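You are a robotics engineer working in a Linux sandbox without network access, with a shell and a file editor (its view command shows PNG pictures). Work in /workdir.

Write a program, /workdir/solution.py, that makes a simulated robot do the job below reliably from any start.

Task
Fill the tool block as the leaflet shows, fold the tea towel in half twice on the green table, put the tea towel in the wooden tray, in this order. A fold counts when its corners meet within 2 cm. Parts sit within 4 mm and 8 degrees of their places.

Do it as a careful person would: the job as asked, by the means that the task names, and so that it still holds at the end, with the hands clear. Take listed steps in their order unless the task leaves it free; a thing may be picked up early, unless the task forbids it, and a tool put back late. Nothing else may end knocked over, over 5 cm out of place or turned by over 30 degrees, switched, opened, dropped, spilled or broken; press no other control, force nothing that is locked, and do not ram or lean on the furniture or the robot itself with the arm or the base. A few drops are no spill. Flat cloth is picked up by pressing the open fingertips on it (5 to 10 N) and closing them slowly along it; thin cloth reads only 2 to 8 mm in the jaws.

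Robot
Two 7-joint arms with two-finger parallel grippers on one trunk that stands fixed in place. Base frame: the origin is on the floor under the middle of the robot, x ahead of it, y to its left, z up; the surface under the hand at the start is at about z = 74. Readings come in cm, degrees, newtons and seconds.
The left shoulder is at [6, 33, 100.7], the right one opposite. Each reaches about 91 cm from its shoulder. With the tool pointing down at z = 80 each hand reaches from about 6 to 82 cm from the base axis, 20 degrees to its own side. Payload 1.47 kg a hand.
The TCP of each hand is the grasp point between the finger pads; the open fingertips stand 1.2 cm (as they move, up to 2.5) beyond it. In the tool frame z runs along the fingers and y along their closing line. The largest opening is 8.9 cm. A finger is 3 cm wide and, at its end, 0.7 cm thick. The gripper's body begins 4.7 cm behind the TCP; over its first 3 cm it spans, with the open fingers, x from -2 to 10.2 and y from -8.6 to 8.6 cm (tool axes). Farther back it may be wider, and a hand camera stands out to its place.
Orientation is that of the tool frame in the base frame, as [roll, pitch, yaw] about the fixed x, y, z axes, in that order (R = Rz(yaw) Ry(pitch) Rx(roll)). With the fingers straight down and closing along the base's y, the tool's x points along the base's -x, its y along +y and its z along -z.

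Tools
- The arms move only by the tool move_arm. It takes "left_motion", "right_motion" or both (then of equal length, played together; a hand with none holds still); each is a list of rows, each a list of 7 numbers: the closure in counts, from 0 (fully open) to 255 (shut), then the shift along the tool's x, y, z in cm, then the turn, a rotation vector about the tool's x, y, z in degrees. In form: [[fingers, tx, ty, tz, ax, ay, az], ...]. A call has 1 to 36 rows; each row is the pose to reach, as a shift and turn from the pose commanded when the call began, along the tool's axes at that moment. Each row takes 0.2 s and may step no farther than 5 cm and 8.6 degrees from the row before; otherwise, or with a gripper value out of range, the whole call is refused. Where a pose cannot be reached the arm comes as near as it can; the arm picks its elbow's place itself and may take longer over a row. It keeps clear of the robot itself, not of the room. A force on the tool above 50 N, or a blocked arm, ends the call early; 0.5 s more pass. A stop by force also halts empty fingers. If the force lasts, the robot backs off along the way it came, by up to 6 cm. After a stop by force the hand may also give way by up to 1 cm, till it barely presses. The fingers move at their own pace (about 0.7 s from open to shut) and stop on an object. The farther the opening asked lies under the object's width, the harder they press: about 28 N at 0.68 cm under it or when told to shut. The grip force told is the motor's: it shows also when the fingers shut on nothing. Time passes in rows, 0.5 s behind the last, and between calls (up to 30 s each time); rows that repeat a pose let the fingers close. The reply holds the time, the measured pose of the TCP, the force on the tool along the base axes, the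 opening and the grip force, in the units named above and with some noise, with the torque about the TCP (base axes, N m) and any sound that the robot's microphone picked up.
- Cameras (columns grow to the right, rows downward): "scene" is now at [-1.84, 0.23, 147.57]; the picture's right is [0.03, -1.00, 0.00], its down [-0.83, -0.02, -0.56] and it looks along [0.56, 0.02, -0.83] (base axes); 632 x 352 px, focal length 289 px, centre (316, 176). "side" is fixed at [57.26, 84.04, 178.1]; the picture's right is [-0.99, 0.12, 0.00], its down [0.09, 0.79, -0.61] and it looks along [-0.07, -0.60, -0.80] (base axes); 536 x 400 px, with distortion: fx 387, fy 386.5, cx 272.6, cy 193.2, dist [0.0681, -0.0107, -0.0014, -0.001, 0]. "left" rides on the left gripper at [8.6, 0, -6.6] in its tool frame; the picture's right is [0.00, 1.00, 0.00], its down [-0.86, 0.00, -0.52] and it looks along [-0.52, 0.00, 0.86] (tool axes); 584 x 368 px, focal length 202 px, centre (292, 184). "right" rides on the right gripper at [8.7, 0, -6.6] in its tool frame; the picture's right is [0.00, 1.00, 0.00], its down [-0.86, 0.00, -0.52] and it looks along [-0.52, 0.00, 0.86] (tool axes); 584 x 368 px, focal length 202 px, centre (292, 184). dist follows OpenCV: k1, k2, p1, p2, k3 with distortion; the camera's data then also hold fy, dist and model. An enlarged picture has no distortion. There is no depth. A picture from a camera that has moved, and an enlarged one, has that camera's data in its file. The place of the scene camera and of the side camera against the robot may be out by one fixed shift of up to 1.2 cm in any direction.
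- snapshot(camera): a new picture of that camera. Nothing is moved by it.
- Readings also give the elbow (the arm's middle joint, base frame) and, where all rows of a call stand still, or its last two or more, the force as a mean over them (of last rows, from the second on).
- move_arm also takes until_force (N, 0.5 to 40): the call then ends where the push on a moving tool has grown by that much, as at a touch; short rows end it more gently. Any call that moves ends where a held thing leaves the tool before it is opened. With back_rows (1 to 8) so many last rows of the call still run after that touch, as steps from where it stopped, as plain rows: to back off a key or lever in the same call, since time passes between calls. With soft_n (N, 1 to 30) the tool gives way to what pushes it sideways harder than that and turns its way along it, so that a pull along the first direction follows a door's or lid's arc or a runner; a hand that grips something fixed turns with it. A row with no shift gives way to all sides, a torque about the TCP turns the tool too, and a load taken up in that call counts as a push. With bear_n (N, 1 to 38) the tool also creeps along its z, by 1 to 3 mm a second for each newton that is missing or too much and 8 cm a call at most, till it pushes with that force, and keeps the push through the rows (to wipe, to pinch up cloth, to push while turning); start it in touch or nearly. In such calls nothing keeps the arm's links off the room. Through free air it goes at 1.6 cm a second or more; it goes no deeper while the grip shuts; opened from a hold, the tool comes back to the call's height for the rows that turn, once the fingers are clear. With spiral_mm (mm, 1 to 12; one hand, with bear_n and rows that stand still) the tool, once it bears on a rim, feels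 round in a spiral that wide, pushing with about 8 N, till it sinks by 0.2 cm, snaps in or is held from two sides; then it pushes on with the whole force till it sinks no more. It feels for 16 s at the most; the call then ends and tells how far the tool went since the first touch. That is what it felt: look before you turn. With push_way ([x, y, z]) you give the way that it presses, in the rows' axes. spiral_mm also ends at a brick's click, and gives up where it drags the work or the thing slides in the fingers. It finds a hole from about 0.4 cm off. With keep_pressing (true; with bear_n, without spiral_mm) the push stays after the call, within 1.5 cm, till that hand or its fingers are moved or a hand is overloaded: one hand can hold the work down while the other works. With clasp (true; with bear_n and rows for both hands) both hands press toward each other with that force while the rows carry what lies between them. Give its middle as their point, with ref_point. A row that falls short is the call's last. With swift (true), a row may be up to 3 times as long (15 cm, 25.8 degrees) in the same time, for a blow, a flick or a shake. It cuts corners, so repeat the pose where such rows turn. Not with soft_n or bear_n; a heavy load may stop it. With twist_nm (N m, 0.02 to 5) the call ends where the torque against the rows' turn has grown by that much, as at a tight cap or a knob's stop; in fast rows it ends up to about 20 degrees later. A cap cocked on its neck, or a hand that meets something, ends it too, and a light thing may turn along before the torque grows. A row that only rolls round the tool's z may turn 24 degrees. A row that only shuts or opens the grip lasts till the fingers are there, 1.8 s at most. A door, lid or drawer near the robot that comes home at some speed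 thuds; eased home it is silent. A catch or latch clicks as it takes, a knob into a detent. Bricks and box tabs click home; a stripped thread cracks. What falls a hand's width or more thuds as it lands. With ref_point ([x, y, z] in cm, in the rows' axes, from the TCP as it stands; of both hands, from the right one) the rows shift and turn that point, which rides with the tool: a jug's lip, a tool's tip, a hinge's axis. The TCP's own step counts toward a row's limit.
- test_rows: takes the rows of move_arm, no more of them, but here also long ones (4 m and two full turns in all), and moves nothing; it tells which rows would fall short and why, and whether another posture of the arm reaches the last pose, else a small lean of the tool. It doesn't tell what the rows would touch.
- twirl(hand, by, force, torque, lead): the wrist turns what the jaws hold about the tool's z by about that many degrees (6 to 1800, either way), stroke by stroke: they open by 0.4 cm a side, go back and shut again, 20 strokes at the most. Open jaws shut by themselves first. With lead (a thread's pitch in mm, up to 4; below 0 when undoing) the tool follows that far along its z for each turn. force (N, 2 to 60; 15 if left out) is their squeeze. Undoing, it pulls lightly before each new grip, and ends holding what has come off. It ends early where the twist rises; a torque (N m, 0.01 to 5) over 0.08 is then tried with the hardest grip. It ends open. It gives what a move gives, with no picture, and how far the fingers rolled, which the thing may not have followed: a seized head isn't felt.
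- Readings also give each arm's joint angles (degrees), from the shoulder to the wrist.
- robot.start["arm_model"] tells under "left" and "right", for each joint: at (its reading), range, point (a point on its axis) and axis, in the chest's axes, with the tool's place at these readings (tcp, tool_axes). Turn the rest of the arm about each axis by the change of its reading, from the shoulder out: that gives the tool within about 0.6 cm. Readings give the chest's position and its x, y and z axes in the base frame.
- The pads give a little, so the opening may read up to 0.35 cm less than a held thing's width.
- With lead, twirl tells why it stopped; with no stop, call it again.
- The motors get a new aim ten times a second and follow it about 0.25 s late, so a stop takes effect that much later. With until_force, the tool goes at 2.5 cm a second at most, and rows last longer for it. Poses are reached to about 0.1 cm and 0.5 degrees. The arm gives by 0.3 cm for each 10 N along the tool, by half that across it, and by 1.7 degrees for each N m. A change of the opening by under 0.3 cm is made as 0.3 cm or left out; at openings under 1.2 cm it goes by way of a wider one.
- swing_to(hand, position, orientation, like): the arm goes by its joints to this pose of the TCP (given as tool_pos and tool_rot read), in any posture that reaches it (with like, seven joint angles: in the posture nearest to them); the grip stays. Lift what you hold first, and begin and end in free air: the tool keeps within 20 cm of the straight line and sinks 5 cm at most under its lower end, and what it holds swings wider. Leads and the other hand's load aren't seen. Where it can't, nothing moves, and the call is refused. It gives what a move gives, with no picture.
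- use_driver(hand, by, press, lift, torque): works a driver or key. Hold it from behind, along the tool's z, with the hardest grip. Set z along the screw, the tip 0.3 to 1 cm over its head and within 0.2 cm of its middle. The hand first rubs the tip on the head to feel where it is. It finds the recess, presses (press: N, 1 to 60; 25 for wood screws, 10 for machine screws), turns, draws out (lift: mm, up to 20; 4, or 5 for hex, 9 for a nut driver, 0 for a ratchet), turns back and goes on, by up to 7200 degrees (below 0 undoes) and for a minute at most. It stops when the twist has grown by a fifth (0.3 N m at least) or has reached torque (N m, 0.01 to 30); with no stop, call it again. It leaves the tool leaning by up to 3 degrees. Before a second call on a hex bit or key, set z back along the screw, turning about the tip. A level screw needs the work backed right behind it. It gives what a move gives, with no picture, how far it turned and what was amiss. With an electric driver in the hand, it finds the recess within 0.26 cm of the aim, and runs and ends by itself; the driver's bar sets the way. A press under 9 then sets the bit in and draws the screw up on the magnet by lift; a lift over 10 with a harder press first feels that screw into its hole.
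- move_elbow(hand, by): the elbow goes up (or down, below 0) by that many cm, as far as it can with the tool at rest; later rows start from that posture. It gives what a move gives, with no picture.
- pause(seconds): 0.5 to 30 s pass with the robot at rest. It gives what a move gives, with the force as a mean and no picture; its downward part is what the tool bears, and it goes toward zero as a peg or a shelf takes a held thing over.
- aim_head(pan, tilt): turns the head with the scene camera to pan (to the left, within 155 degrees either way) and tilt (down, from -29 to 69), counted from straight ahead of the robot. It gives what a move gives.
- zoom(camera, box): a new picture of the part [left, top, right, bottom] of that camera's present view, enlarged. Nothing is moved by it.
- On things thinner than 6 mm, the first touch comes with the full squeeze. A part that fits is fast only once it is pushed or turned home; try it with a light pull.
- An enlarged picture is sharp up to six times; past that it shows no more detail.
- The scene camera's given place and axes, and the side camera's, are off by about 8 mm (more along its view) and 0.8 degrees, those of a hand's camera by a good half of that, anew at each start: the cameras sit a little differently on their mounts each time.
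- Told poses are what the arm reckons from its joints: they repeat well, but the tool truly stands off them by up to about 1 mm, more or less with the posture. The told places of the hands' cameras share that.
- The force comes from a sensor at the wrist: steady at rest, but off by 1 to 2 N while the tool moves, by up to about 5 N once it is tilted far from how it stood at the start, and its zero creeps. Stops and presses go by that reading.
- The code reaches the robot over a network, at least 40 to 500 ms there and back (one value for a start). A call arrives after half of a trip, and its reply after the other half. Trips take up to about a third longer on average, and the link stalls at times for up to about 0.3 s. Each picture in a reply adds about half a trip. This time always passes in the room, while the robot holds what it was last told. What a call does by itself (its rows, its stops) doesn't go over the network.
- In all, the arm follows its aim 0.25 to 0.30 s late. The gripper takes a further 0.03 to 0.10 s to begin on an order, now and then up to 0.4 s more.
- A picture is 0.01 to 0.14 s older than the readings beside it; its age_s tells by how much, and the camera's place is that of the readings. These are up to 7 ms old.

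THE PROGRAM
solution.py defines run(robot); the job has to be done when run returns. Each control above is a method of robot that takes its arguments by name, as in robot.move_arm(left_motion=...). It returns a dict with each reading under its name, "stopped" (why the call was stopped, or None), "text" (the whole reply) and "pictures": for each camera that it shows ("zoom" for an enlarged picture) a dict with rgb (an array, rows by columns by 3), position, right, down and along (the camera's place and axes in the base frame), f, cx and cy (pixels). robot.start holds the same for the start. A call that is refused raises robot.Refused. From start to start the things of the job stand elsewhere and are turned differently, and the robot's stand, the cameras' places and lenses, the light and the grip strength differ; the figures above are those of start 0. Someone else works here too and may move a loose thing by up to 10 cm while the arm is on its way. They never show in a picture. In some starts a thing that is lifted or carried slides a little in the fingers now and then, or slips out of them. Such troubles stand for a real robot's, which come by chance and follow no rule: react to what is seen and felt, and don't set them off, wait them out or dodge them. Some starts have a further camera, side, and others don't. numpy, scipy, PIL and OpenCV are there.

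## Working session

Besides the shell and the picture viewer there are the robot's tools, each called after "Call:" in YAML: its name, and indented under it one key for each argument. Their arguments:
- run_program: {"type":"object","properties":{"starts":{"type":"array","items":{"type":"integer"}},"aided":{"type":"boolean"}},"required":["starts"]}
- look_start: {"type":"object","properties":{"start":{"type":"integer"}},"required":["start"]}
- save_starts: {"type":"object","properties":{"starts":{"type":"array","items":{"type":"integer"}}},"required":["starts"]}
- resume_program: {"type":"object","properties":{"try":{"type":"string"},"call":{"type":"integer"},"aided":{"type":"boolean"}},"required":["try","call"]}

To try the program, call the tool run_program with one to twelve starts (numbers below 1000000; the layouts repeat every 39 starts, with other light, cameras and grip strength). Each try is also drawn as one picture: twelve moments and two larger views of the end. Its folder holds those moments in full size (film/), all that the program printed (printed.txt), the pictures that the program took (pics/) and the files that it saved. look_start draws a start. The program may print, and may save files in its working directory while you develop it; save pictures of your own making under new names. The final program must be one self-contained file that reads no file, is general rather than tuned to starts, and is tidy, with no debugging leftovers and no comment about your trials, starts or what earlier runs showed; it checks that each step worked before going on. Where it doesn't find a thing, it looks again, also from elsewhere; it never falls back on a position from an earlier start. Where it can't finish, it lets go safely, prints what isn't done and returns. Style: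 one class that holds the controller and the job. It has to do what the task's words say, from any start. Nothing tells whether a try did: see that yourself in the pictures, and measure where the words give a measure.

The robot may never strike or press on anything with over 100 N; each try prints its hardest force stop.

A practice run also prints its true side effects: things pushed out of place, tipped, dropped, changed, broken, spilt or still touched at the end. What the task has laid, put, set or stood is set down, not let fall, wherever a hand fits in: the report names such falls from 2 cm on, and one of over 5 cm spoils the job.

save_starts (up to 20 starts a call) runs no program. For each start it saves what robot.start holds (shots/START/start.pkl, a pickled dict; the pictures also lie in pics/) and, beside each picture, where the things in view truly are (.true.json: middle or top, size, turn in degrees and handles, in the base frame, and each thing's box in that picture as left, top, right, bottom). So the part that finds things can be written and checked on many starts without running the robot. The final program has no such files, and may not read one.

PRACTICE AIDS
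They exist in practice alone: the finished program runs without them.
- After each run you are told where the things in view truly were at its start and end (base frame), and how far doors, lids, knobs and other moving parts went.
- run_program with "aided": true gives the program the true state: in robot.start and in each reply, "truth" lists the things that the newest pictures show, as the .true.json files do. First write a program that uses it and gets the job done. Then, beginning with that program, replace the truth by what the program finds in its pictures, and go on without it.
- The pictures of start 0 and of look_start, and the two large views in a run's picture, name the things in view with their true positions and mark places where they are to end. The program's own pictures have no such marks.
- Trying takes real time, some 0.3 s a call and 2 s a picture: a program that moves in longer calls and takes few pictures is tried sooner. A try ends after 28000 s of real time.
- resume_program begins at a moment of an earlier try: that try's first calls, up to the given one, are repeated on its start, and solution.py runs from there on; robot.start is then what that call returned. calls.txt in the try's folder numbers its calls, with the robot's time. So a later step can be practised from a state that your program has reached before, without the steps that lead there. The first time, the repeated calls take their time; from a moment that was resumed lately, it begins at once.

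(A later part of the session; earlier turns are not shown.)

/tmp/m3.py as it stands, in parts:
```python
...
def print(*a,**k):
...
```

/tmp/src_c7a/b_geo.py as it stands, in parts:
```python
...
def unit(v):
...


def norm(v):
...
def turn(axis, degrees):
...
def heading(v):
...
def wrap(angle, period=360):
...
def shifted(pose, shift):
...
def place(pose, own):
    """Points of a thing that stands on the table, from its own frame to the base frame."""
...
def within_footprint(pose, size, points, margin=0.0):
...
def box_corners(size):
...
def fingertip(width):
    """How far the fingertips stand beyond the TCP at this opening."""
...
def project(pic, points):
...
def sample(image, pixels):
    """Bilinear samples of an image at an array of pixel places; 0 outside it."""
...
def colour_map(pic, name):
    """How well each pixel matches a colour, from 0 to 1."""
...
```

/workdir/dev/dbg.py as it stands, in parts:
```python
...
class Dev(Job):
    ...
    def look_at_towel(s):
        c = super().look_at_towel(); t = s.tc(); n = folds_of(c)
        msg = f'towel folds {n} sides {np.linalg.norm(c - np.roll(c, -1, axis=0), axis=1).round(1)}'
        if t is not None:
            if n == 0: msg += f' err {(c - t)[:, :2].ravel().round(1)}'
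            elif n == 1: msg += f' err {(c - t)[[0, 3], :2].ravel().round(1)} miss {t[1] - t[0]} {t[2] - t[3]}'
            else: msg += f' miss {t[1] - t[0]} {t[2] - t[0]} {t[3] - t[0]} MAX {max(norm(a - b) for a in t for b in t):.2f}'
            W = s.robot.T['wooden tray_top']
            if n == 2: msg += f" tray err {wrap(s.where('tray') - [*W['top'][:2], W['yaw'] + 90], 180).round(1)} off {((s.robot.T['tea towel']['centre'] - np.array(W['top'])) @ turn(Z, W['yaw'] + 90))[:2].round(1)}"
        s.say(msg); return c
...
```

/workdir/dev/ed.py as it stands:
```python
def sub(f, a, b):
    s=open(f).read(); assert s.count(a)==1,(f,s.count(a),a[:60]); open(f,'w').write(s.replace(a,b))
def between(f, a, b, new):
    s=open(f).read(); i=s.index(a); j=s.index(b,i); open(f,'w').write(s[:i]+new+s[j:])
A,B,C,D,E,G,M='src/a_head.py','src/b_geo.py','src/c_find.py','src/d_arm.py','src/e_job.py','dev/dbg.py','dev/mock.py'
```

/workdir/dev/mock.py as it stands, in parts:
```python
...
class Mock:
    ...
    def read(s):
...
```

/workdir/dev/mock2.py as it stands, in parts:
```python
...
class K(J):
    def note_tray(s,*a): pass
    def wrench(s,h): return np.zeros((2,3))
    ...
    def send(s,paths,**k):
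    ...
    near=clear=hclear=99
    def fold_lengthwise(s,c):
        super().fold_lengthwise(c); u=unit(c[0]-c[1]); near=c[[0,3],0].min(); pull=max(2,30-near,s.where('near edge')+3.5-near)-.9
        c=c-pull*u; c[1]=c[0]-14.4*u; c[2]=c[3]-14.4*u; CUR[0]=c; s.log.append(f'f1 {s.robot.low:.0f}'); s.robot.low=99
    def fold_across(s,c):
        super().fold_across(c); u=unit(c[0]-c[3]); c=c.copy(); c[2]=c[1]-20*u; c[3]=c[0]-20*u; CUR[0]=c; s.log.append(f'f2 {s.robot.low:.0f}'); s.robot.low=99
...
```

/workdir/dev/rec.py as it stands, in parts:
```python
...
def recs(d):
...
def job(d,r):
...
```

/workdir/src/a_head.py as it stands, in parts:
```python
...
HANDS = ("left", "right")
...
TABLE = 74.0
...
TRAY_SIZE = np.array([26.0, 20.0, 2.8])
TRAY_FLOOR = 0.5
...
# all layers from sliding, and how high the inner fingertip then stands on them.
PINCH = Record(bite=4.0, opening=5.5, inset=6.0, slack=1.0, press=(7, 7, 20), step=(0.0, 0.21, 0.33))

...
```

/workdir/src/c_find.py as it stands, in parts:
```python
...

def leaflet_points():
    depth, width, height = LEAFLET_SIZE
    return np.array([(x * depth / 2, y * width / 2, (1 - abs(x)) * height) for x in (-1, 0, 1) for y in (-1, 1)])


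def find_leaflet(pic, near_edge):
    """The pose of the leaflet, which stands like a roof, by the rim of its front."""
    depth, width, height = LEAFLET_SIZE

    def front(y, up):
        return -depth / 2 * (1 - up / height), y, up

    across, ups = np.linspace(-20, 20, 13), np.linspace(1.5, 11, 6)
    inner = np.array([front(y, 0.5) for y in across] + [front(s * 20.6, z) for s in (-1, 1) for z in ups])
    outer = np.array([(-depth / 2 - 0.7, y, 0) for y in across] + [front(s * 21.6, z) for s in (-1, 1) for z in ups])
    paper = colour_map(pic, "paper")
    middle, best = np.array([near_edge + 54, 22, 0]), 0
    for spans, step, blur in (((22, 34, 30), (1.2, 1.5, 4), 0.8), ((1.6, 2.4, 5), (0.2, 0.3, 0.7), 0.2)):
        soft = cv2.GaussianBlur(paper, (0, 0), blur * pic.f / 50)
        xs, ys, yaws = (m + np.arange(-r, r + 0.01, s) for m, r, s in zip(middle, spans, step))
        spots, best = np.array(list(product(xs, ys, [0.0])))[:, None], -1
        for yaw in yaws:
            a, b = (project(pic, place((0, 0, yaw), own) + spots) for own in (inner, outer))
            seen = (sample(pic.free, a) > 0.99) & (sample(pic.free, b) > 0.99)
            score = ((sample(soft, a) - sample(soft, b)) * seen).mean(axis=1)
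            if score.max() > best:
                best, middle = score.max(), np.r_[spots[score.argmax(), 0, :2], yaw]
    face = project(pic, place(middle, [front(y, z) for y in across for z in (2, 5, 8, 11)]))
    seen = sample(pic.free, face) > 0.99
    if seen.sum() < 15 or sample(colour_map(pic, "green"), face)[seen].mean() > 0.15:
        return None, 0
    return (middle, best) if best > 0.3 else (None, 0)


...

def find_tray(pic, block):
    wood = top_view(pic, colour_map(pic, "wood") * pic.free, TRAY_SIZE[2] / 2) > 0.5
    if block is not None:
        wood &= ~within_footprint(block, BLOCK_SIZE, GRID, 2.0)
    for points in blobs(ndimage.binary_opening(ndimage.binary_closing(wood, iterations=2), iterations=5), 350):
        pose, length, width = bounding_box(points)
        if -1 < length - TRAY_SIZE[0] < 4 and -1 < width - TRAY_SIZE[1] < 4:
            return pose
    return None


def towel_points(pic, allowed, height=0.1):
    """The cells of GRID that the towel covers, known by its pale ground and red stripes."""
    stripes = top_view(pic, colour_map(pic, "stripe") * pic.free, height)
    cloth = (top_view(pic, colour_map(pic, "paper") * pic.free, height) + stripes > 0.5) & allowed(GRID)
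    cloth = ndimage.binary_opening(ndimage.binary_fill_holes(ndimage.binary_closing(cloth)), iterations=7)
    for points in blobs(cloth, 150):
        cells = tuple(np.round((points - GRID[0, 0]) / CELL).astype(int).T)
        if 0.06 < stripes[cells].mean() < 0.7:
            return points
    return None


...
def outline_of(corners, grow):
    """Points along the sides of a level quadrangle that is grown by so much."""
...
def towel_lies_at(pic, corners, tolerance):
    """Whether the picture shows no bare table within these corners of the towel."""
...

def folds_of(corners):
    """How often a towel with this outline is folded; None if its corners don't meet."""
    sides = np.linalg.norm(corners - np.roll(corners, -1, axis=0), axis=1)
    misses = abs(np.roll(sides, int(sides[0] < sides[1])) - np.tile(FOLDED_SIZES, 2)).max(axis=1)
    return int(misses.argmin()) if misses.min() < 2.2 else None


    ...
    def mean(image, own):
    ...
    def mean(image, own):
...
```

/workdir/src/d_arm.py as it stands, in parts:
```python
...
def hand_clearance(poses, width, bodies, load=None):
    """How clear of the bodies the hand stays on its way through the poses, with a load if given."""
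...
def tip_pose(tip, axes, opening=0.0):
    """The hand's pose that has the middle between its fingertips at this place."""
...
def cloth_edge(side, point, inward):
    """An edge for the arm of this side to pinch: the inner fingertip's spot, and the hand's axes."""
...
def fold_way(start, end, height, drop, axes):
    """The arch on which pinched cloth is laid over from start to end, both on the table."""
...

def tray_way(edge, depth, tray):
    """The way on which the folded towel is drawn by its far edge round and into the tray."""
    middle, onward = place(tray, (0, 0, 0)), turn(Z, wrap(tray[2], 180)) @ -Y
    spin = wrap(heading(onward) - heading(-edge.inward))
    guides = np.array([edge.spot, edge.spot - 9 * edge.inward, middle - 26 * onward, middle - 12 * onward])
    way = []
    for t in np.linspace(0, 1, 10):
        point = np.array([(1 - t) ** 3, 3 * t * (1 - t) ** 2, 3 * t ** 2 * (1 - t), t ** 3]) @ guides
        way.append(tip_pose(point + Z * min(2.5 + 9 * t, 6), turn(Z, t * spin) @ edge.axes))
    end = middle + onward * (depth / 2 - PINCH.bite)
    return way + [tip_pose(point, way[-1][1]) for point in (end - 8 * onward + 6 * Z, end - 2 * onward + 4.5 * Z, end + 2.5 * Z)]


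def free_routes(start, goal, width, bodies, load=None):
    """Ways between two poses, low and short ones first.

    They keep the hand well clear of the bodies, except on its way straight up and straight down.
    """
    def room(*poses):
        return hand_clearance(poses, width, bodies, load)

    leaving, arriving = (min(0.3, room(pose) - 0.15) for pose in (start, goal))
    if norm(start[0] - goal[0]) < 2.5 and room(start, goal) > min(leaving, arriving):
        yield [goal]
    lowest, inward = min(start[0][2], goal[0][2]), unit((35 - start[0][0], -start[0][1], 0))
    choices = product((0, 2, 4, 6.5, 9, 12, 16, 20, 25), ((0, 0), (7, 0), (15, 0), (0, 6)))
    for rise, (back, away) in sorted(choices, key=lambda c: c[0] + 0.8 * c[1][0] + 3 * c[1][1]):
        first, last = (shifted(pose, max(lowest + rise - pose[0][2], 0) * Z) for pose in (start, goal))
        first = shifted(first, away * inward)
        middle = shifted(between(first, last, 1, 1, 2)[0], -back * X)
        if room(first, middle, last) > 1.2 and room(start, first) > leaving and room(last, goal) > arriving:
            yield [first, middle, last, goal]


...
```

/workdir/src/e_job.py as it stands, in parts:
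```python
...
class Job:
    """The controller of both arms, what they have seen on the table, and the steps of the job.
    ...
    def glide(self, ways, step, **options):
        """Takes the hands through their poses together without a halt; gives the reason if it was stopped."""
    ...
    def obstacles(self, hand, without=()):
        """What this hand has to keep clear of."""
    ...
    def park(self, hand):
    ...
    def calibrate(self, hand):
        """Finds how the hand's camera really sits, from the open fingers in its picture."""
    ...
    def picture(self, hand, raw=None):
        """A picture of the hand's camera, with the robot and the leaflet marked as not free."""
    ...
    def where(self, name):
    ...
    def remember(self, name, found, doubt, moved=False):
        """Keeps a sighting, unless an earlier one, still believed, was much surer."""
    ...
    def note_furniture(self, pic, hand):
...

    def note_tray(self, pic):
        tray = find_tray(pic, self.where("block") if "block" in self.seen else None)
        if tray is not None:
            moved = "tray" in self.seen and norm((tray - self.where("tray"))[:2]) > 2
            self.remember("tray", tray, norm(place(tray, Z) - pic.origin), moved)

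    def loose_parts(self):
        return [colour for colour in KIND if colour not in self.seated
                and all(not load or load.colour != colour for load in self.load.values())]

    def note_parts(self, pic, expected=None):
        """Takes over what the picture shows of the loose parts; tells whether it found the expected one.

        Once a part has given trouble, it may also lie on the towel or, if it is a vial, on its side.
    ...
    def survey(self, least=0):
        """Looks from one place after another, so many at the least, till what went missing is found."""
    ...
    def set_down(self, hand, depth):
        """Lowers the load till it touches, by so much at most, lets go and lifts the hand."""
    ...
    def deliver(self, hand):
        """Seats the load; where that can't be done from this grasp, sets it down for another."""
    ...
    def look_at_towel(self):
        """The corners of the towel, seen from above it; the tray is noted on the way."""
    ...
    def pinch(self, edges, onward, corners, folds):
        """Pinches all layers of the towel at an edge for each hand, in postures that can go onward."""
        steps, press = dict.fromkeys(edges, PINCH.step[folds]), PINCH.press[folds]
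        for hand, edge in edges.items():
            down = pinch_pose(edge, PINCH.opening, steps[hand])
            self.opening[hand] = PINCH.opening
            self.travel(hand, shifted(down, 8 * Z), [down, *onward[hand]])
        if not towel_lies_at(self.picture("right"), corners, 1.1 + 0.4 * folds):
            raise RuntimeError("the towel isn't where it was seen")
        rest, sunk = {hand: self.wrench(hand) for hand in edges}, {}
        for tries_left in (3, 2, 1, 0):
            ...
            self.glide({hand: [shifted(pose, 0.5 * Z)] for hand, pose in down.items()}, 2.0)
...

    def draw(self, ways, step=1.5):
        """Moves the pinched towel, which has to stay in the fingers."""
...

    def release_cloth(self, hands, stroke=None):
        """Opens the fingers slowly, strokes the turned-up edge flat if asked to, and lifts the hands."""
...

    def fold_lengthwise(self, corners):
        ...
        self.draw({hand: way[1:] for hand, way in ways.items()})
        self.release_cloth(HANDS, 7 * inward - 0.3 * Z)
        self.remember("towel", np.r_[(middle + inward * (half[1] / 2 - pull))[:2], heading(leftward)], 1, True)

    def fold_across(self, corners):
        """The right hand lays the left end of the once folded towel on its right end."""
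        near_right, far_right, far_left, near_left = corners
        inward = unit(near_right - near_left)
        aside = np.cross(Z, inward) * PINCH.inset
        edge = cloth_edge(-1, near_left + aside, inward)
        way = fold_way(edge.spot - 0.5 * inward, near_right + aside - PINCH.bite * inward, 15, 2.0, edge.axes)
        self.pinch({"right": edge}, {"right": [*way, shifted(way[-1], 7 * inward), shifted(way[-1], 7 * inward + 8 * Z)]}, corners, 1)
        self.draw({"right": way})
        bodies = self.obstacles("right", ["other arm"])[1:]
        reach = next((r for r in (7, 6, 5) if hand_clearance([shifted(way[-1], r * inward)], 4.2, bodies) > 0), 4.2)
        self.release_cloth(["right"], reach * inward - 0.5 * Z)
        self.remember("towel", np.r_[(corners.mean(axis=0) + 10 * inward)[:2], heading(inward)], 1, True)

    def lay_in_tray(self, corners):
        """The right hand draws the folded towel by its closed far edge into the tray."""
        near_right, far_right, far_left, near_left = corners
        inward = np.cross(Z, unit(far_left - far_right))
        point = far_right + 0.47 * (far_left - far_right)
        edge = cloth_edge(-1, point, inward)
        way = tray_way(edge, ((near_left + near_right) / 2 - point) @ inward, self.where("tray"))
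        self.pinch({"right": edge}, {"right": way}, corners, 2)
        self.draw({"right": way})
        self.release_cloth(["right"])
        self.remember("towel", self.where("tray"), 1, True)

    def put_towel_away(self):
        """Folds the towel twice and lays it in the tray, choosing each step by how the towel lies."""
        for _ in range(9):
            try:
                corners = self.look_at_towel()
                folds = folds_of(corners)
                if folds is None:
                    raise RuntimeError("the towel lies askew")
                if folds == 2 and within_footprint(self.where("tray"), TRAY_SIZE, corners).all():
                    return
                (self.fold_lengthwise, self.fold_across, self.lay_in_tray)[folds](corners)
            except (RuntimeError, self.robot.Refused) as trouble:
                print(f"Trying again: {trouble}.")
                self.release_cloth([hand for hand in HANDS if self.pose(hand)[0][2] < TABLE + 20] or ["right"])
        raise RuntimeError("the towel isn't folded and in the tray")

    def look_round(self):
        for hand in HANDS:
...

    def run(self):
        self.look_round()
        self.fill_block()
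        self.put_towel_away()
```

View /workdir/view/a.png

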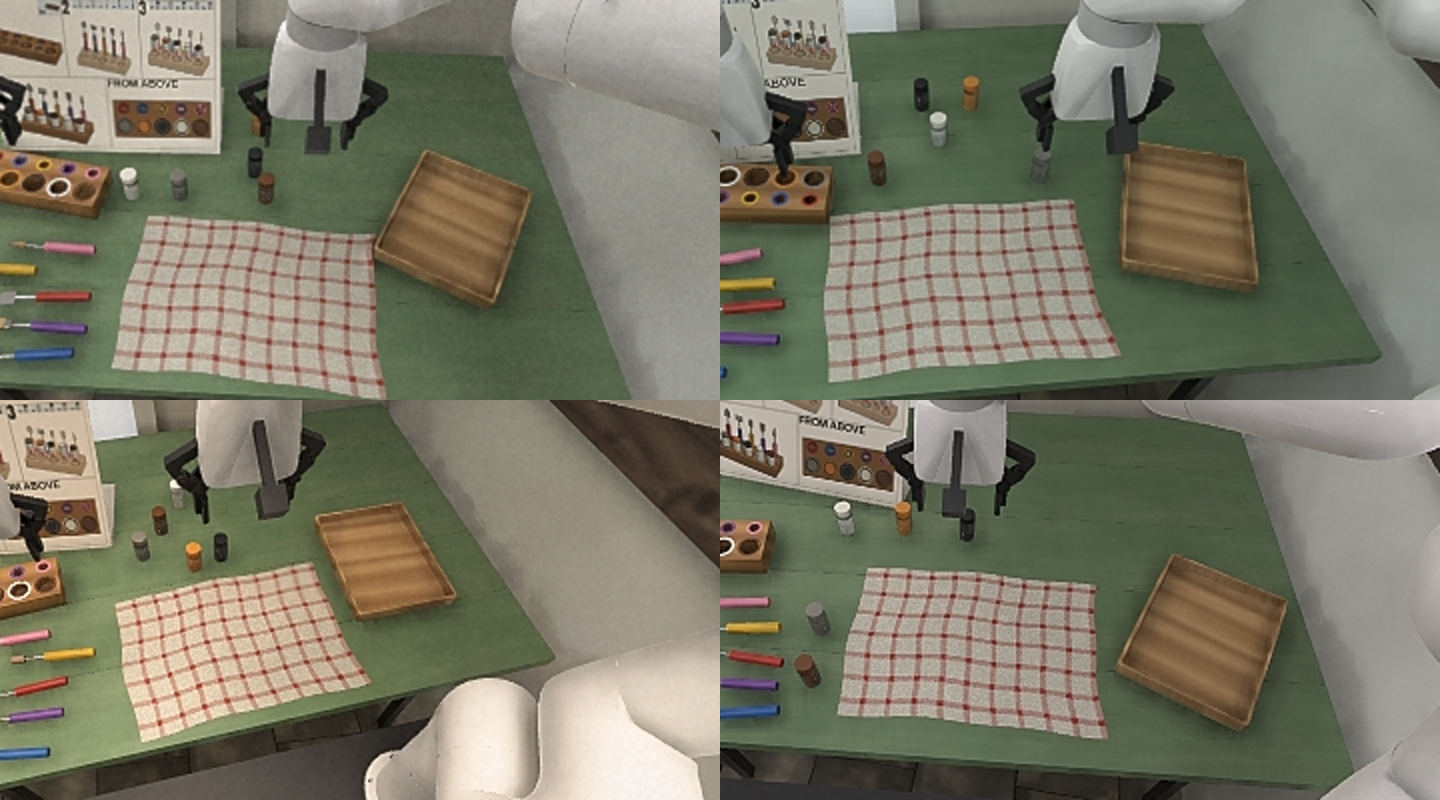

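```bash
cd /workdir; export OMP_NUM_THREADS=1 OPENBLAS_NUM_THREADS=1; python - <<'EOF'
exec(open('dev/ed.py').read())
sub(C,'def leaflet_points():','''def match_rim(pic, colour, inner, outer, pose, stages):
    """The pose near the given one at which a thing's inner points show its colour and the outer ones don't.

    Each point is given in one or more versions, of which the least like counts. Each stage of the
    search has a reach and a step in x, y and yaw, and a blur. Gives the pose and its score.
    """
    best = 0
    for reach, step, blur in stages:
        soft = cv2.GaussianBlur(colour_map(pic, colour), (0, 0), blur * pic.f / 50)
        xs, ys, yaws = (m + np.arange(-r, r + 0.01, s) for m, r, s in zip(pose, reach, step))
        spots, best = np.array(list(product(xs, ys, [0.0])))[:, None, None], -1
        for yaw in yaws:
            a, b = (project(pic, place((0, 0, yaw), own) + spots) for own in (inner, outer))
            seen = np.minimum(sample(pic.free, a), sample(pic.free, b)).min(axis=1) > 0.99
            score = ((sample(soft, a).min(axis=1) - sample(soft, b).min(axis=1)) * seen).mean(axis=1)
            if score.max() > best:
                best, pose = score.max(), np.r_[spots[score.argmax(), 0, 0, :2], yaw]
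    return pose, best


def leaflet_points():''')
between(C,'    inner = np.array([front(y, 0.5)','    seen = sample(pic.free, face)','''    inner = [front(y, 0.5) for y in across] + [front(s * 20.6, z) for s in (-1, 1) for z in ups]
    outer = [(-depth / 2 - 0.7, y, 0) for y in across] + [front(s * 21.6, z) for s in (-1, 1) for z in ups]
    stages = ((22, 34, 30), (1.2, 1.5, 4), 0.8), ((1.6, 2.4, 5), (0.2, 0.3, 0.7), 0.2)
    pose, score = match_rim(pic, "paper", [inner], [outer], (near_edge + 54, 22, 0), stages)
    face = project(pic, place(pose, [front(y, z) for y in across for z in (2, 5, 8, 11)]))
''')
sub(C,'return (middle, best) if best > 0.3 else (None, 0)','return (pose, score) if score > 0.3 else (None, 0)')
sub(C,'def find_tray(pic, block):\n','def search_tray(pic, block):\n    """The rough pose of the tray, if the picture shows all of it."""\n')
sub(C,'def towel_points(','''def fit_tray(pic, pose, reach):
    """The tray's pose within reach of the given one, from what shows of its rim, and its score."""
    corners = box_corners(TRAY_SIZE)[[0, 4, 6, 2]]
    inner, outer = ([outline_of(corners, grow)[1::2] + up * Z for up in (0, TRAY_SIZE[2])] for grow in (-0.5, 0.5))
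    stages = ((reach, reach, 2 * reach), (1, 1, 4), 1.5), ((1, 1, 4), (0.2, 0.2, 1), 1.0)
    return match_rim(pic, "wood", inner, outer, pose, stages)


def towel_points(''')
between(E,'    def note_tray(','    def loose_parts(','''    def note_tray(self, pic):
        """Finds the tray where it was, or else where it has been moved to."""
        rough = search_tray(pic, self.where("block") if "block" in self.seen else None)
        pose, score = fit_tray(pic, self.where("tray"), 0) if "tray" in self.seen else (None, 0)
        moved = False
        if rough is not None or pose is not None:
            other, other_score = fit_tray(pic, pose, 12) if rough is None else fit_tray(pic, rough, 2)
            if other_score > max(1.3 * score + 0.06, 0.22):
                pose, score, moved = other, other_score, True
        if score > 0.22:
            self.remember("tray", pose, norm(place(pose, Z) - pic.origin) / score, moved)

''')
between(D,'def tray_way(','def free_routes(','''def stroke_way(pose, inward, reach, drop, tilt):
    """The way on which the open fingers stroke a turned-up edge flat, the leading one raised by a tilt."""
    start = pose[0] + pose[1][:, 2] * fingertip(PINCH.release) - drop * Z
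    raised, axes = start + Z * (PINCH.release / 2 + 0.7) * np.sin(np.radians(tilt)), turn(np.cross(inward, Z), tilt) @ pose[1]
    return [tip_pose(start + 0.5 * inward, pose[1], PINCH.release),
            *(tip_pose(raised + way * inward, axes, PINCH.release) for way in (2.5, reach))]


def tray_way(edge, depth, tray):
    """The way on which the folded towel is drawn by its closed edge round and into the tray."""
    middle, onward = place(tray, (0, 0, 0)), turn(Z, wrap(tray[2], 180)) @ -Y
    spin = wrap(heading(onward) - heading(-edge.inward))
    bend, gate = min(abs(spin) / 60, 1), middle - onward * np.clip((middle - edge.spot) @ onward, 4.5, 12)
    guides = np.array([edge.spot, edge.spot - 9 * bend * edge.inward, gate - 14 * bend * onward, gate])
    way = []
    for t in np.linspace(0, 1, 10):
        point = np.array([(1 - t) ** 3, 3 * t * (1 - t) ** 2, 3 * t ** 2 * (1 - t), t ** 3]) @ guides
        way.append(tip_pose(point + Z * min(2.5 + 9 * t, 6), turn(Z, t * spin) @ edge.axes))
    end = middle + onward * (depth / 2 - PINCH.bite + 0.7)
    return way + [tip_pose(point, way[-1][1]) for point in (end - 8 * onward + 6 * Z, end - 2 * onward + 4.5 * Z, end + 2.5 * Z)]


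''')
sub(A,'inset=6.0, slack=1.0, press','inset=6.0, slack=1.0, release=4.2, press')
between(E,'    def release_cloth(','    def fold_lengthwise(','''    def release_cloth(self, hands, inward=None, drop=0.0):
        """Opens the fingers slowly, strokes the turned-up edge flat along inward, and lifts the hands."""
        self.opening.update(dict.fromkeys(hands, np.linspace(1.5, PINCH.release, 5)))
        self.send({hand: [self.pose(hand)] * 5 for hand in hands})
        if inward is not None:
            bodies = self.obstacles("right", ["other arm"])[1:]
            for reach, tilt in ((7, 0), (7, 15), (7, 30), (6.3, 30), (5.5, 30), (4, 30)):
                ways = {hand: stroke_way(self.pose(hand), inward, reach, drop, tilt) for hand in hands}
                if all(hand_clearance(way, PINCH.release, bodies) > -0.3 for way in ways.values()):
                    break
            self.glide(ways, 0.7)
        self.glide({hand: [shifted(self.pose(hand), max(TABLE + 12 - self.pose(hand)[0][2], 1) * Z)] for hand in hands}, 3.0)

''')
sub(E,'self.release_cloth(HANDS, 7 * inward - 0.3 * Z)','self.release_cloth(HANDS, inward, 0.3)')
between(E,'    def fold_across(','    def look_round(','''    def fold_across(self, corners):
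        """The right hand lays the left end of the once folded towel on its right end.

        It lays it a little toward the near side, since the upper layers creep the other way when carried.
        """
        near_right, far_right, far_left, near_left = corners
        inward = unit(near_right - near_left)
        away = np.cross(Z, inward)
        edge = cloth_edge(-1, near_left + PINCH.inset * away, inward)
        end = near_right + (PINCH.inset - 0.55) * away - (PINCH.bite - 0.3) * inward
        way = fold_way(edge.spot - 0.5 * inward, end, 15, 2.0, edge.axes)
        stroked = stroke_way(way[-1], inward, 7, 0.5, 0)[-1]
        self.pinch({"right": edge}, {"right": [*way, stroked, shifted(stroked, 8 * Z)]}, corners, 1)
        self.draw({"right": way})
        self.release_cloth(["right"], inward, 0.5)
        self.remember("towel", np.r_[(corners.mean(axis=0) + 10 * inward)[:2], heading(inward)], 1, True)

    def lay_in_tray(self, corners):
        """The right hand draws the folded towel by its closed edge into the tray, which it keeps in sight."""
        sides = np.roll(corners, -1, axis=0) - corners
        first = np.argmax((sides @ (X + Y) > 0) * np.linalg.norm(sides, axis=1))
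        inward, point = np.cross(Z, unit(sides[first])), corners[first] + 0.47 * sides[first]
        depth = 2 * (corners.mean(axis=0) - point) @ inward
        edge = cloth_edge(-1, point + Z * TRAY_FLOOR * within_footprint(self.where("tray"), TRAY_SIZE, point), inward)
        self.pinch({"right": edge}, {"right": tray_way(edge, depth, self.where("tray"))}, corners, 2)
        for stretch in (slice(0, 6), slice(6, 10), slice(10, None)):
            if stretch.start:
                self.note_tray(self.picture("right"))
            self.draw({"right": tray_way(edge, depth, self.where("tray"))[stretch]})
        self.release_cloth(["right"])
        self.remember("towel", self.where("tray"), 1, True)

    def put_towel_away(self):
        """Folds the towel twice and lays it in the tray, choosing each step by how the towel lies."""
        setbacks = 0
        for _ in range(12):
            try:
                corners = self.look_at_towel()
                if within_footprint(self.where("tray"), TRAY_SIZE, corners, 0.5).all():
                    return
                folds = folds_of(corners, 2.2 + 0.5 * setbacks)
                if folds is None:
                    raise RuntimeError("the towel lies askew")
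                (self.fold_lengthwise, self.fold_across, self.lay_in_tray)[folds](corners)
            except self.troubles as trouble:
                print(f"Trying again: {trouble}.")
                setbacks += 1
                low = [hand for hand in HANDS if self.pose(hand)[0][2] < TABLE + 20]
                if low:
                    self.release_cloth(low)
        raise RuntimeError("the tea towel isn't folded and in the tray")

''')
sub(C,'def folds_of(corners):','def folds_of(corners, tolerance):')
sub(C,'misses.min() < 2.2 else','misses.min() < tolerance else')
sub(G,'n = folds_of(c)','n = folds_of(c, 9)')
sub(E,'''        if not towel_lies_at(self.picture("right"), corners''','''        if not towel_lies_at(self.picture("right"), corners''')
between(E,'    def look_round(','@@@' if 0 else '    def run(self):','''    # ------------------------------------------------------------------------------- the whole job

    def look_round(self):
        for hand in HANDS:
            self.calibrate(hand)
        pictures = {hand: self.picture(hand, self.robot.start["pictures"][hand]) for hand in HANDS}
        for hand, pic in pictures.items():
            self.note_furniture(pic, hand)
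        for pic in pictures.values():
            self.note_parts(pic)
        self.survey(4)

    def put_loads_down(self):
        """Sets down what the hands still hold, on a free spot if there is a way to one."""
        for hand in HANDS:
            try:
                if self.load[hand]:
                    self.load[hand].aside = True
                    self.deliver(hand)
            except self.troubles as trouble:
                print(f"Setting it down where it is: {trouble}.")
                if self.load[hand]:
                    self.set_down(hand, self.pose(hand)[0][2] - TABLE)

''')
s=open(E).read(); s=s[:s.index('    def run(self):')]+'''    def run(self):
        steps = [("looking over the table", self.look_round), ("filling the tool block", self.fill_block),
                 ("folding the tea towel and laying it in the tray", self.put_towel_away)]
        try:
            while steps:
                steps[0][1]()
                steps.pop(0)
            print("The job is done.")
        except self.troubles as trouble:
            print(f"Giving up: {trouble}. Not done: {'; '.join(name for name, _ in steps)}.")
            try:
                self.put_loads_down()
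                for hand in HANDS:
                    self.park(hand)
            except self.troubles as last:
                print(f"The hands stay where they are: {last}.")
'''
open(E,'w').write(s)
EOF
cat > /tmp/t.py <<'EOF'
exec(open('dev/rec.py').read())
import glob,os,time
T=pickle.load(open('dev/truth.pkl','rb')); rng=np.random.default_rng(0)
for d in sorted(map(os.path.basename,glob.glob('runs/031_*')+glob.glob('runs/034_*'))):
    R=recs(d); out=[]
    for n,r in list(R.items())[:9]:
        if 'wooden tray_top' not in r['truth']: continue
        j,pic=job(d,r); W=r['truth']['wooden tray_top']; W=np.r_[W['top'][:2],W['yaw']+90]
        t0=time.time(); p,s=fit_tray(pic,W+[.5,-.5,1],0); q,s2=fit_tray(pic,W+[*rng.uniform(-7,7,2),0],12)
        if max(s,s2)>.1: out.append(f"{n}{r['hand'][0]} {s:.2f}{(p-W).round(1)} {s2:.2f}"+('' if norm((q-p)[:2])<.6 else str((q-W).round(1))))
    print(d[4:],' | '.join(out),round(time.time()-t0,2))
for i in range(0,39):
    st=pickle.load(open(f'shots/{i}/start.pkl','rb')); j=Job(Record(Refused=KeyError,start=st)); W=T[i]['wooden tray_top']; W=np.r_[W['top'][:2],W['yaw']+90]
    for h in HANDS: j.note_furniture(j.picture(h,st['pictures'][h]),h)
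    print(i,wrap(j.where('tray')-W,180).round(1) if 'tray' in j.seen else None,'L' if 'leaflet' in j.seen else '-',end=' ; ')
EOF
python /tmp/t.py | sed 's/  */ /g; s/0\./\./g'; python dev/mock2.py $(seq 0 38) | awk '{ if ($2!="ok" || $0 ~ /SHORT|\{/) print; else n++ } END {print n, "plain ok"}'
```

```text
start7800 -1r .36[.7 .3 . ] .36 | 8r .38[.7 .1 . ] .38 | 23r .35[.7 .1 . ] .35 | 37r .37[.7 .1 . ] .37 | 39r .25[ .5 -.3 -1. ] .25 | 50r .49[.5 .1 . ] .49 .16
start7801 0l .14[-.3 .5 -1. ] .14 | -1r .41[.3 .1 . ] .41 | 8r .36[.5 .1 . ] .36 | 13r .29[-.1 -.3 -2. ] .29 | 25r .36[ .5 -.1 1. ] .36 | 37r .43[ .3 -.1 -1. ] .43 | 39r .12[ .9 -.5 -1. ] .11[-.1 1.1 -6. ] | 49r .52[.3 .1 . ] .51 .13
start7804 -1r .28[-.1 -.1 1. ] .28 | 6r .30[-.1 -.1 . ] .30 | 11r .21[-.1 -.3 . ] .21 | 23r .32[ .1 -.1 . ] .32 | 39r .47[-.1 .1 . ] .47 | 51r .50[ .1 -.1 -1. ] .50 .11
start7810 0l .19[-.1 .1 . ] .19 | -1r .44[ .1 -.3 . ] .45 | 8r .39[ .3 -.7 -1. ] .39 | 13r .19[ .3 -.3 4. ] .19 | 25r .37[ .5 -.7 . ] .37 | 27r .10[ 1.1 -1.5 2. ] .10[ 1.2 -2.2 4. ] | 43r .34[ .7 -.5 . ] .34 | 45r .35[-.3 -.7 2. ] .34 | 55r .39[ .3 -.1 -1. ] .38 .11
start7830 0l .18[-.1 -.1 3. ] .19 | -1r .52[.3 .1 1. ] .52 | 8r .36[ .3 -.3 1. ] .36 | 13r .25[-.1 -.7 1. ] .25 | 25r .36[ .5 -.3 1. ] .36 | 37r .42[ .5 -.1 1. ] .42 | 39r .19[ .3 -.5 2. ] .19 | 49r .50[.3 .1 1. ] .49 .11
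start7831 -1r .40[.1 .1 . ] .39 | 8r .40[.3 .3 . ] .40 | 11r .12[-.5 -.3 2. ] .13 | 23r .38[.3 .3 . ] .38 | 35r .39[.3 .3 . ] .39 | 37r .25[ .5 -.5 1. ] .25 | 47r .52[.1 .3 . ] .51 .12
start10003 0l .10[ .3 -.3 1. ] .10 | -1r .35[-.1 -.3 . ] .35 | 10r .44[-.1 -.1 . ] .44 | 15r .27[-.1 -.3 . ] .27 .1
start10005 -1r .30[.1 .1 2. ] .30 | 10r .32[.3 .1 . ] .32 | 12l .14[-.5 -.3 2. ] .15 | 15r .51[.1 .1 . ] .51 .1
start10007 -1r .40[.3 .1 . ] .40 | 10r .42[.3 .1 . ] .42 | 15r .27[ .3 -.3 . ] .27 .1
start10009 0l .17[.3 .1 . ] .16 | -1r .43[-.1 .3 2. ] .44 | 10r .33[.1 .1 . ] .33 | 13l .23[ .3 .1 -1. ] .23 | 16r .42[-.1 .1 1. ] .42 | 19l .31[.5 .3 1. ] .31 .1
0 [.5 .3 .2] L ; 1 [-.2 -.2 -.9] - ; 2 [ .2 -.1 .5] L ; 3 [ .4 -.5 -.9] L ; 4 [ .3 -.7 .5] - ; 5 [ .4 -1.3 .2] L ; 6 [.4 .5 2.6] - ; 7 None - ; 8 [. . .7] - ; 9 [-.2 -. .2] L ; 10 [-. -.9 .1] - ; 11 [-.5 -.1 . ] L ; 12 [-.4 -1. 1.5] - ; 13 [-. . -.4] L ; 14 [ .4 -1. .3] - ; 15 [-.2 -.2 -.3] L ; 16 [-.4 .3 .5] L ; 17 [.3 .2 .9] - ; 18 [-. .9 .7] - ; 19 [-.3 -.6 -.1] - ; 20 [.1 .6 1.1] - ; 21 [ .3 -.4 -.6] L ; 22 [ .6 -.6 -.3] L ; 23 [ .1 -1.2 .3] - ; 24 [-.7 .4 .6] L ; 25 [.7 .5 .8] L ; 26 [ . -.1 .7] - ; 27 [ .9 -.3 .6] L ; 28 [ .1 -.5 -.1] - ; 29 [ . .6 -1.4] - ; 30 [ .2 -.8 1.2] L ; 31 [ .3 -.4 . ] - ; 32 [-.1 -.3 . ] L ; 33 [ .6 .5 -.3] - ; 34 [.9 .8 .6] L ; 35 [-.5 .3 . ] L ; 36 [ .8 -.4 -.3] L ; 37 [ .3 .5 -.8] - ; 38 [-.2 -.4 .4] - ; 39 plain ok
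```

```bash
cd /workdir && wc -l src/*.py && cat dev/dbg.py | head -150 && cat dev/lg.sh
```

```text
    83 src/a_head.py
   322 src/b_geo.py
   393 src/c_find.py
   255 src/d_arm.py
   922 src/e_job.py
     4 src/z_tail.py
  1979 total
# ---- development wrapper: logs to log.txt, compares with the truth in aided runs
import time, traceback, pickle, builtins
np.set_printoptions(precision=2, suppress=True, linewidth=220)
LOG = open('log.txt', 'w')
def log(*a):
    builtins.print(*a, file=LOG, flush=True)
def print(*a):
    log('!!', *a)
LEN = dict(red=15.2, blue=14.2, yellow=14.2, purple=14.8, pink=15.0)
TNAME = {c: ('little ' + n if c in TOOLS else n) for c, n in NAMES.items()}
class Spy:
    def __init__(s, robot):
        s.r, s.start, s.Refused, s.n, s.T, s.t, s.npic, s.recs = robot, robot.start, robot.Refused, 0, {}, 0, 0, []
        s.take(robot.start)
    def take(s, r):
        for t in r.get('truth') or []:
            k = t['name'] + ('_top' if 'top' in t else '')
            o = s.T.get(k)
            if o and 'centre' in t and 'shirt' not in k and 'towel' not in k and norm(np.subtract(t['centre'], o['centre'])) > 1.5 and k not in s.busy:
                log(f'   [{s.n}] truth moved', k, o['centre'], '->', t['centre'], t.get('yaw'), t.get('tilt'))
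            s.T[k] = t
    busy = ()
    def __getattr__(s, name):
        def call(**kw):
            s.n += 1
            r = getattr(s.r, name)(**kw)
            s.t = r.get('time_s', s.t); s.take(r)
            if r.get('pictures'): s.npic += 1
            if r.get('stopped') and 'as much as was asked' not in r['stopped']: log(f'   [{s.n}] stopped:', r['stopped'][:160])
            i = r['text'].lower().find('sound')
            if i >= 0: log(f'   [{s.n}]', r['text'][i:i + 100].replace('\n', ' '))
            return r
        return call
class Dev(Job):
    def say(s, *a): log(f'[{s.robot.n} p{s.robot.npic} t{s.robot.t:.0f}]', *a)
    def tr(s, colour): return s.robot.T.get(TNAME[colour])
    def err(s, colour, foot, axis):
        t = s.tr(colour)
        if not t: return ''
        return f"err {foot + axis * LEN.get(colour, 6) / 2 - t['centre']} yaw {t['yaw']} tilt {t['tilt']}"
    inhand = {}
    def send(s, paths, **o):
        r = super().send(paths, **o)
        if 'spiral_mm' in o: s.say(' SPIRAL', s.reading['text'][:200].replace('\n', ' '))
        elif 'push_way' in o: s.say(' PUSH', s.pose('left')[0] - paths['left'][0][0])
        for h, L in s.load.items():
            t = L and s.tr(L.colour)
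            if t:
                p, R = s.pose(h); c = (t['centre'] - p) @ R; o = s.inhand.get(h)
                if o and o[0] is L and norm(c - o[1]) > 0.25:
                    s.say(' SLID', L.colour, 'hand', c - o[1], 'base', R @ (c - o[1]), 'tilt', t['tilt'], f'exp {np.degrees(np.arccos((R @ L.axis)[2])):.0f}', 'w', s.width(h), 'h', f'{p[2] - TABLE:.0f}')
                    o = None
                if not o or o[0] is not L: s.inhand[h] = (L, c)
        return r
    def picture(s, hand, raw=None):
        raw = raw or s.robot.snapshot(camera=hand)['pictures'][hand]
        s.robot.recs.append(dict(n=s.robot.n, hand=hand, raw={**raw, 'rgb': cv2.imencode('.png', raw['rgb'])[1]}, reading={k: v for k, v in s.reading.items() if k not in ('pictures', 'text', 'truth', 'arm_model')},
                                 truth=dict(s.robot.T), mount=s.mount[hand], load=pickle.dumps(s.load), seen=pickle.dumps(s.seen), seated=set(s.seated)))
        return super().picture(hand, raw)
    def look_round(s):
        super().look_round()
        s.say('mounts', s.mount['left'], s.mount['right'], 'missing', s.missing())
        for c in KIND:
            if c in s.seen and s.tr(c) and norm((s.where(c)[0] + s.where(c)[1] * LEN.get(c, 6) / 2 - s.tr(c)['centre'])) > 0.6: s.say('survey', c, s.err(c, *s.where(c)))
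    def pick(s, plan):
        s.robot.busy = ()
        s.say('pick', plan.colour, plan.hand, 'aside' * plan.aside, f'yaw {plan.yaw:.0f} lean {plan.lean} open {plan.opening:.1f}')
        super().pick(plan)
    def note_parts(s, pic, expected=None, **k):
        m = s.missing(); r = super().note_parts(pic, expected, **k)
        if r: s.robot.busy = (TNAME[expected],); s.say(' hover', s.err(expected, *s.where(expected)))
        for c in (m - s.missing()) & KIND.keys():
            if s.failures[c]: s.say(' refound', c, *(['in hole'] if c in s.seated else [*s.where(c), s.err(c, *s.where(c))]))
        return r
    def measure_load(s, pic, hand):
        L = s.load[hand]; f = L.foot
        super().measure_load(pic, hand)
        p, R = s.pose(hand)
        s.say(' load', L.foot - f, s.err(L.colour, p + R @ L.foot, R @ L.axis))
    def note_block(s, pic, hand):
        r = super().note_block(pic, hand); t = s.robot.T.get('tool block')
        if s.load[hand] and (not r or not t or norm((s.where('block')[:2] - t['centre'][:2])) > 0.12): s.say(' block', r, s.where('block') - [*t['centre'][:2], t['yaw'], 0] if t else s.where('block'))
        return r
    def let_go(s, hand, opening):
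        L = s.load[hand]; p, R = s.pose(hand)
        if L: s.say(' let go at', p + R @ L.foot - (s.seat(L.colour) if not L.aside else 0))
        super().let_go(hand, opening)
    def insert(s, hand, way):
        c = s.load[hand].colour; super().insert(hand, way); t = s.robot.T.get('tool block')
        if c in s.seated: s.say(' seated', s.err(c, s.seat(c), Z), f"dyaw {wrap(s.tr(c)['yaw'] - t['yaw'], 180):.0f}" if t and c in TOOLS else '')
    def look_from(s, *a):
        if s.seated or s.failures: s.say(' look', a[0], np.array(a[1:]).round(), s.missing())
        return super().look_from(*a)
    def swing(s, hand, pose, posture):
        super().swing(hand, pose, posture); s.say(' swing', hand, np.degrees(s.joints(hand)[0] - posture).round())
    def tc(s): return np.array(s.robot.T['tea towel']['own_corners']) if 'tea towel' in s.robot.T else None
    def look_at_towel(s):
        c = super().look_at_towel(); t = s.tc(); n = folds_of(c, 9)
        msg = f'towel folds {n} sides {np.linalg.norm(c - np.roll(c, -1, axis=0), axis=1).round(1)}'
        if t is not None:
            if n == 0: msg += f' err {(c - t)[:, :2].ravel().round(1)}'
            elif n == 1: msg += f' err {(c - t)[[0, 3], :2].ravel().round(1)} miss {t[1] - t[0]} {t[2] - t[3]}'
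            else: msg += f' miss {t[1] - t[0]} {t[2] - t[0]} {t[3] - t[0]} MAX {max(norm(a - b) for a in t for b in t):.2f}'
            W = s.robot.T['wooden tray_top']
            if n == 2: msg += f" tray err {wrap(s.where('tray') - [*W['top'][:2], W['yaw'] + 90], 180).round(1)} off {((s.robot.T['tea towel']['centre'] - np.array(W['top'])) @ turn(Z, W['yaw'] + 90))[:2].round(1)}"
        s.say(msg); return c
    def load_share(s, hand, edge, rest):
        r = super().load_share(hand, edge, rest); s.shares = getattr(s, 'shares', []) + [round(float(r), 2)]; return r
    def pinch(s, edges, *a):
        s.shares = []
        try: super().pinch(edges, *a)
        finally: s.say(' pinch', s.shares, [s.width(h) for h in edges])
    def draw(s, ways, step=1.5):
        t = s.tc(); super().draw(ways, step)
        if t is not None and len(ways['right']) == 1: s.say(' drawn', (s.tc() - t)[[0, 3], :2].ravel(), f"{s.pose('right')[0][0] - s.p0:.1f}")
    def fold_lengthwise(s, c): s.p0 = c[1][0] - 4.6; super().fold_lengthwise(c)
def run(robot):
    job = Dev(Spy(robot)); t0 = time.time()
    try:
        MAIN(job)
    except Exception:
        log(traceback.format_exc())
    job.say('END', f'real {time.time() - t0:.0f}', 'cpu', round(time.process_time()))
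    pickle.dump(job.robot.recs, open('recs.pkl', 'wb'))
def MAIN(job): job.run()
#!/bin/bash
# compact log view: lg.sh dir [from-call] [to-call]
grep -v -e t-shirt -e 'as much as was asked' $1/log.txt | awk -v a=${2:-0} -v b=${3:-99999} '{ if (match($0,/\[[0-9]+/)==1 || match($0,/^   \[[0-9]+/)==1) { s=$0; sub(/^ *\[/,"",s); n=s+0 } if (n>=a && n<=b) print }' | sed -E 's/ +/ /g; s/\[ /[/g; s/ \]/]/g; s/ p[0-9]+ t[0-9]+\]/]/; s/truth moved/TM/; s/little //; s/([ \[-])0\./\1./g'
```

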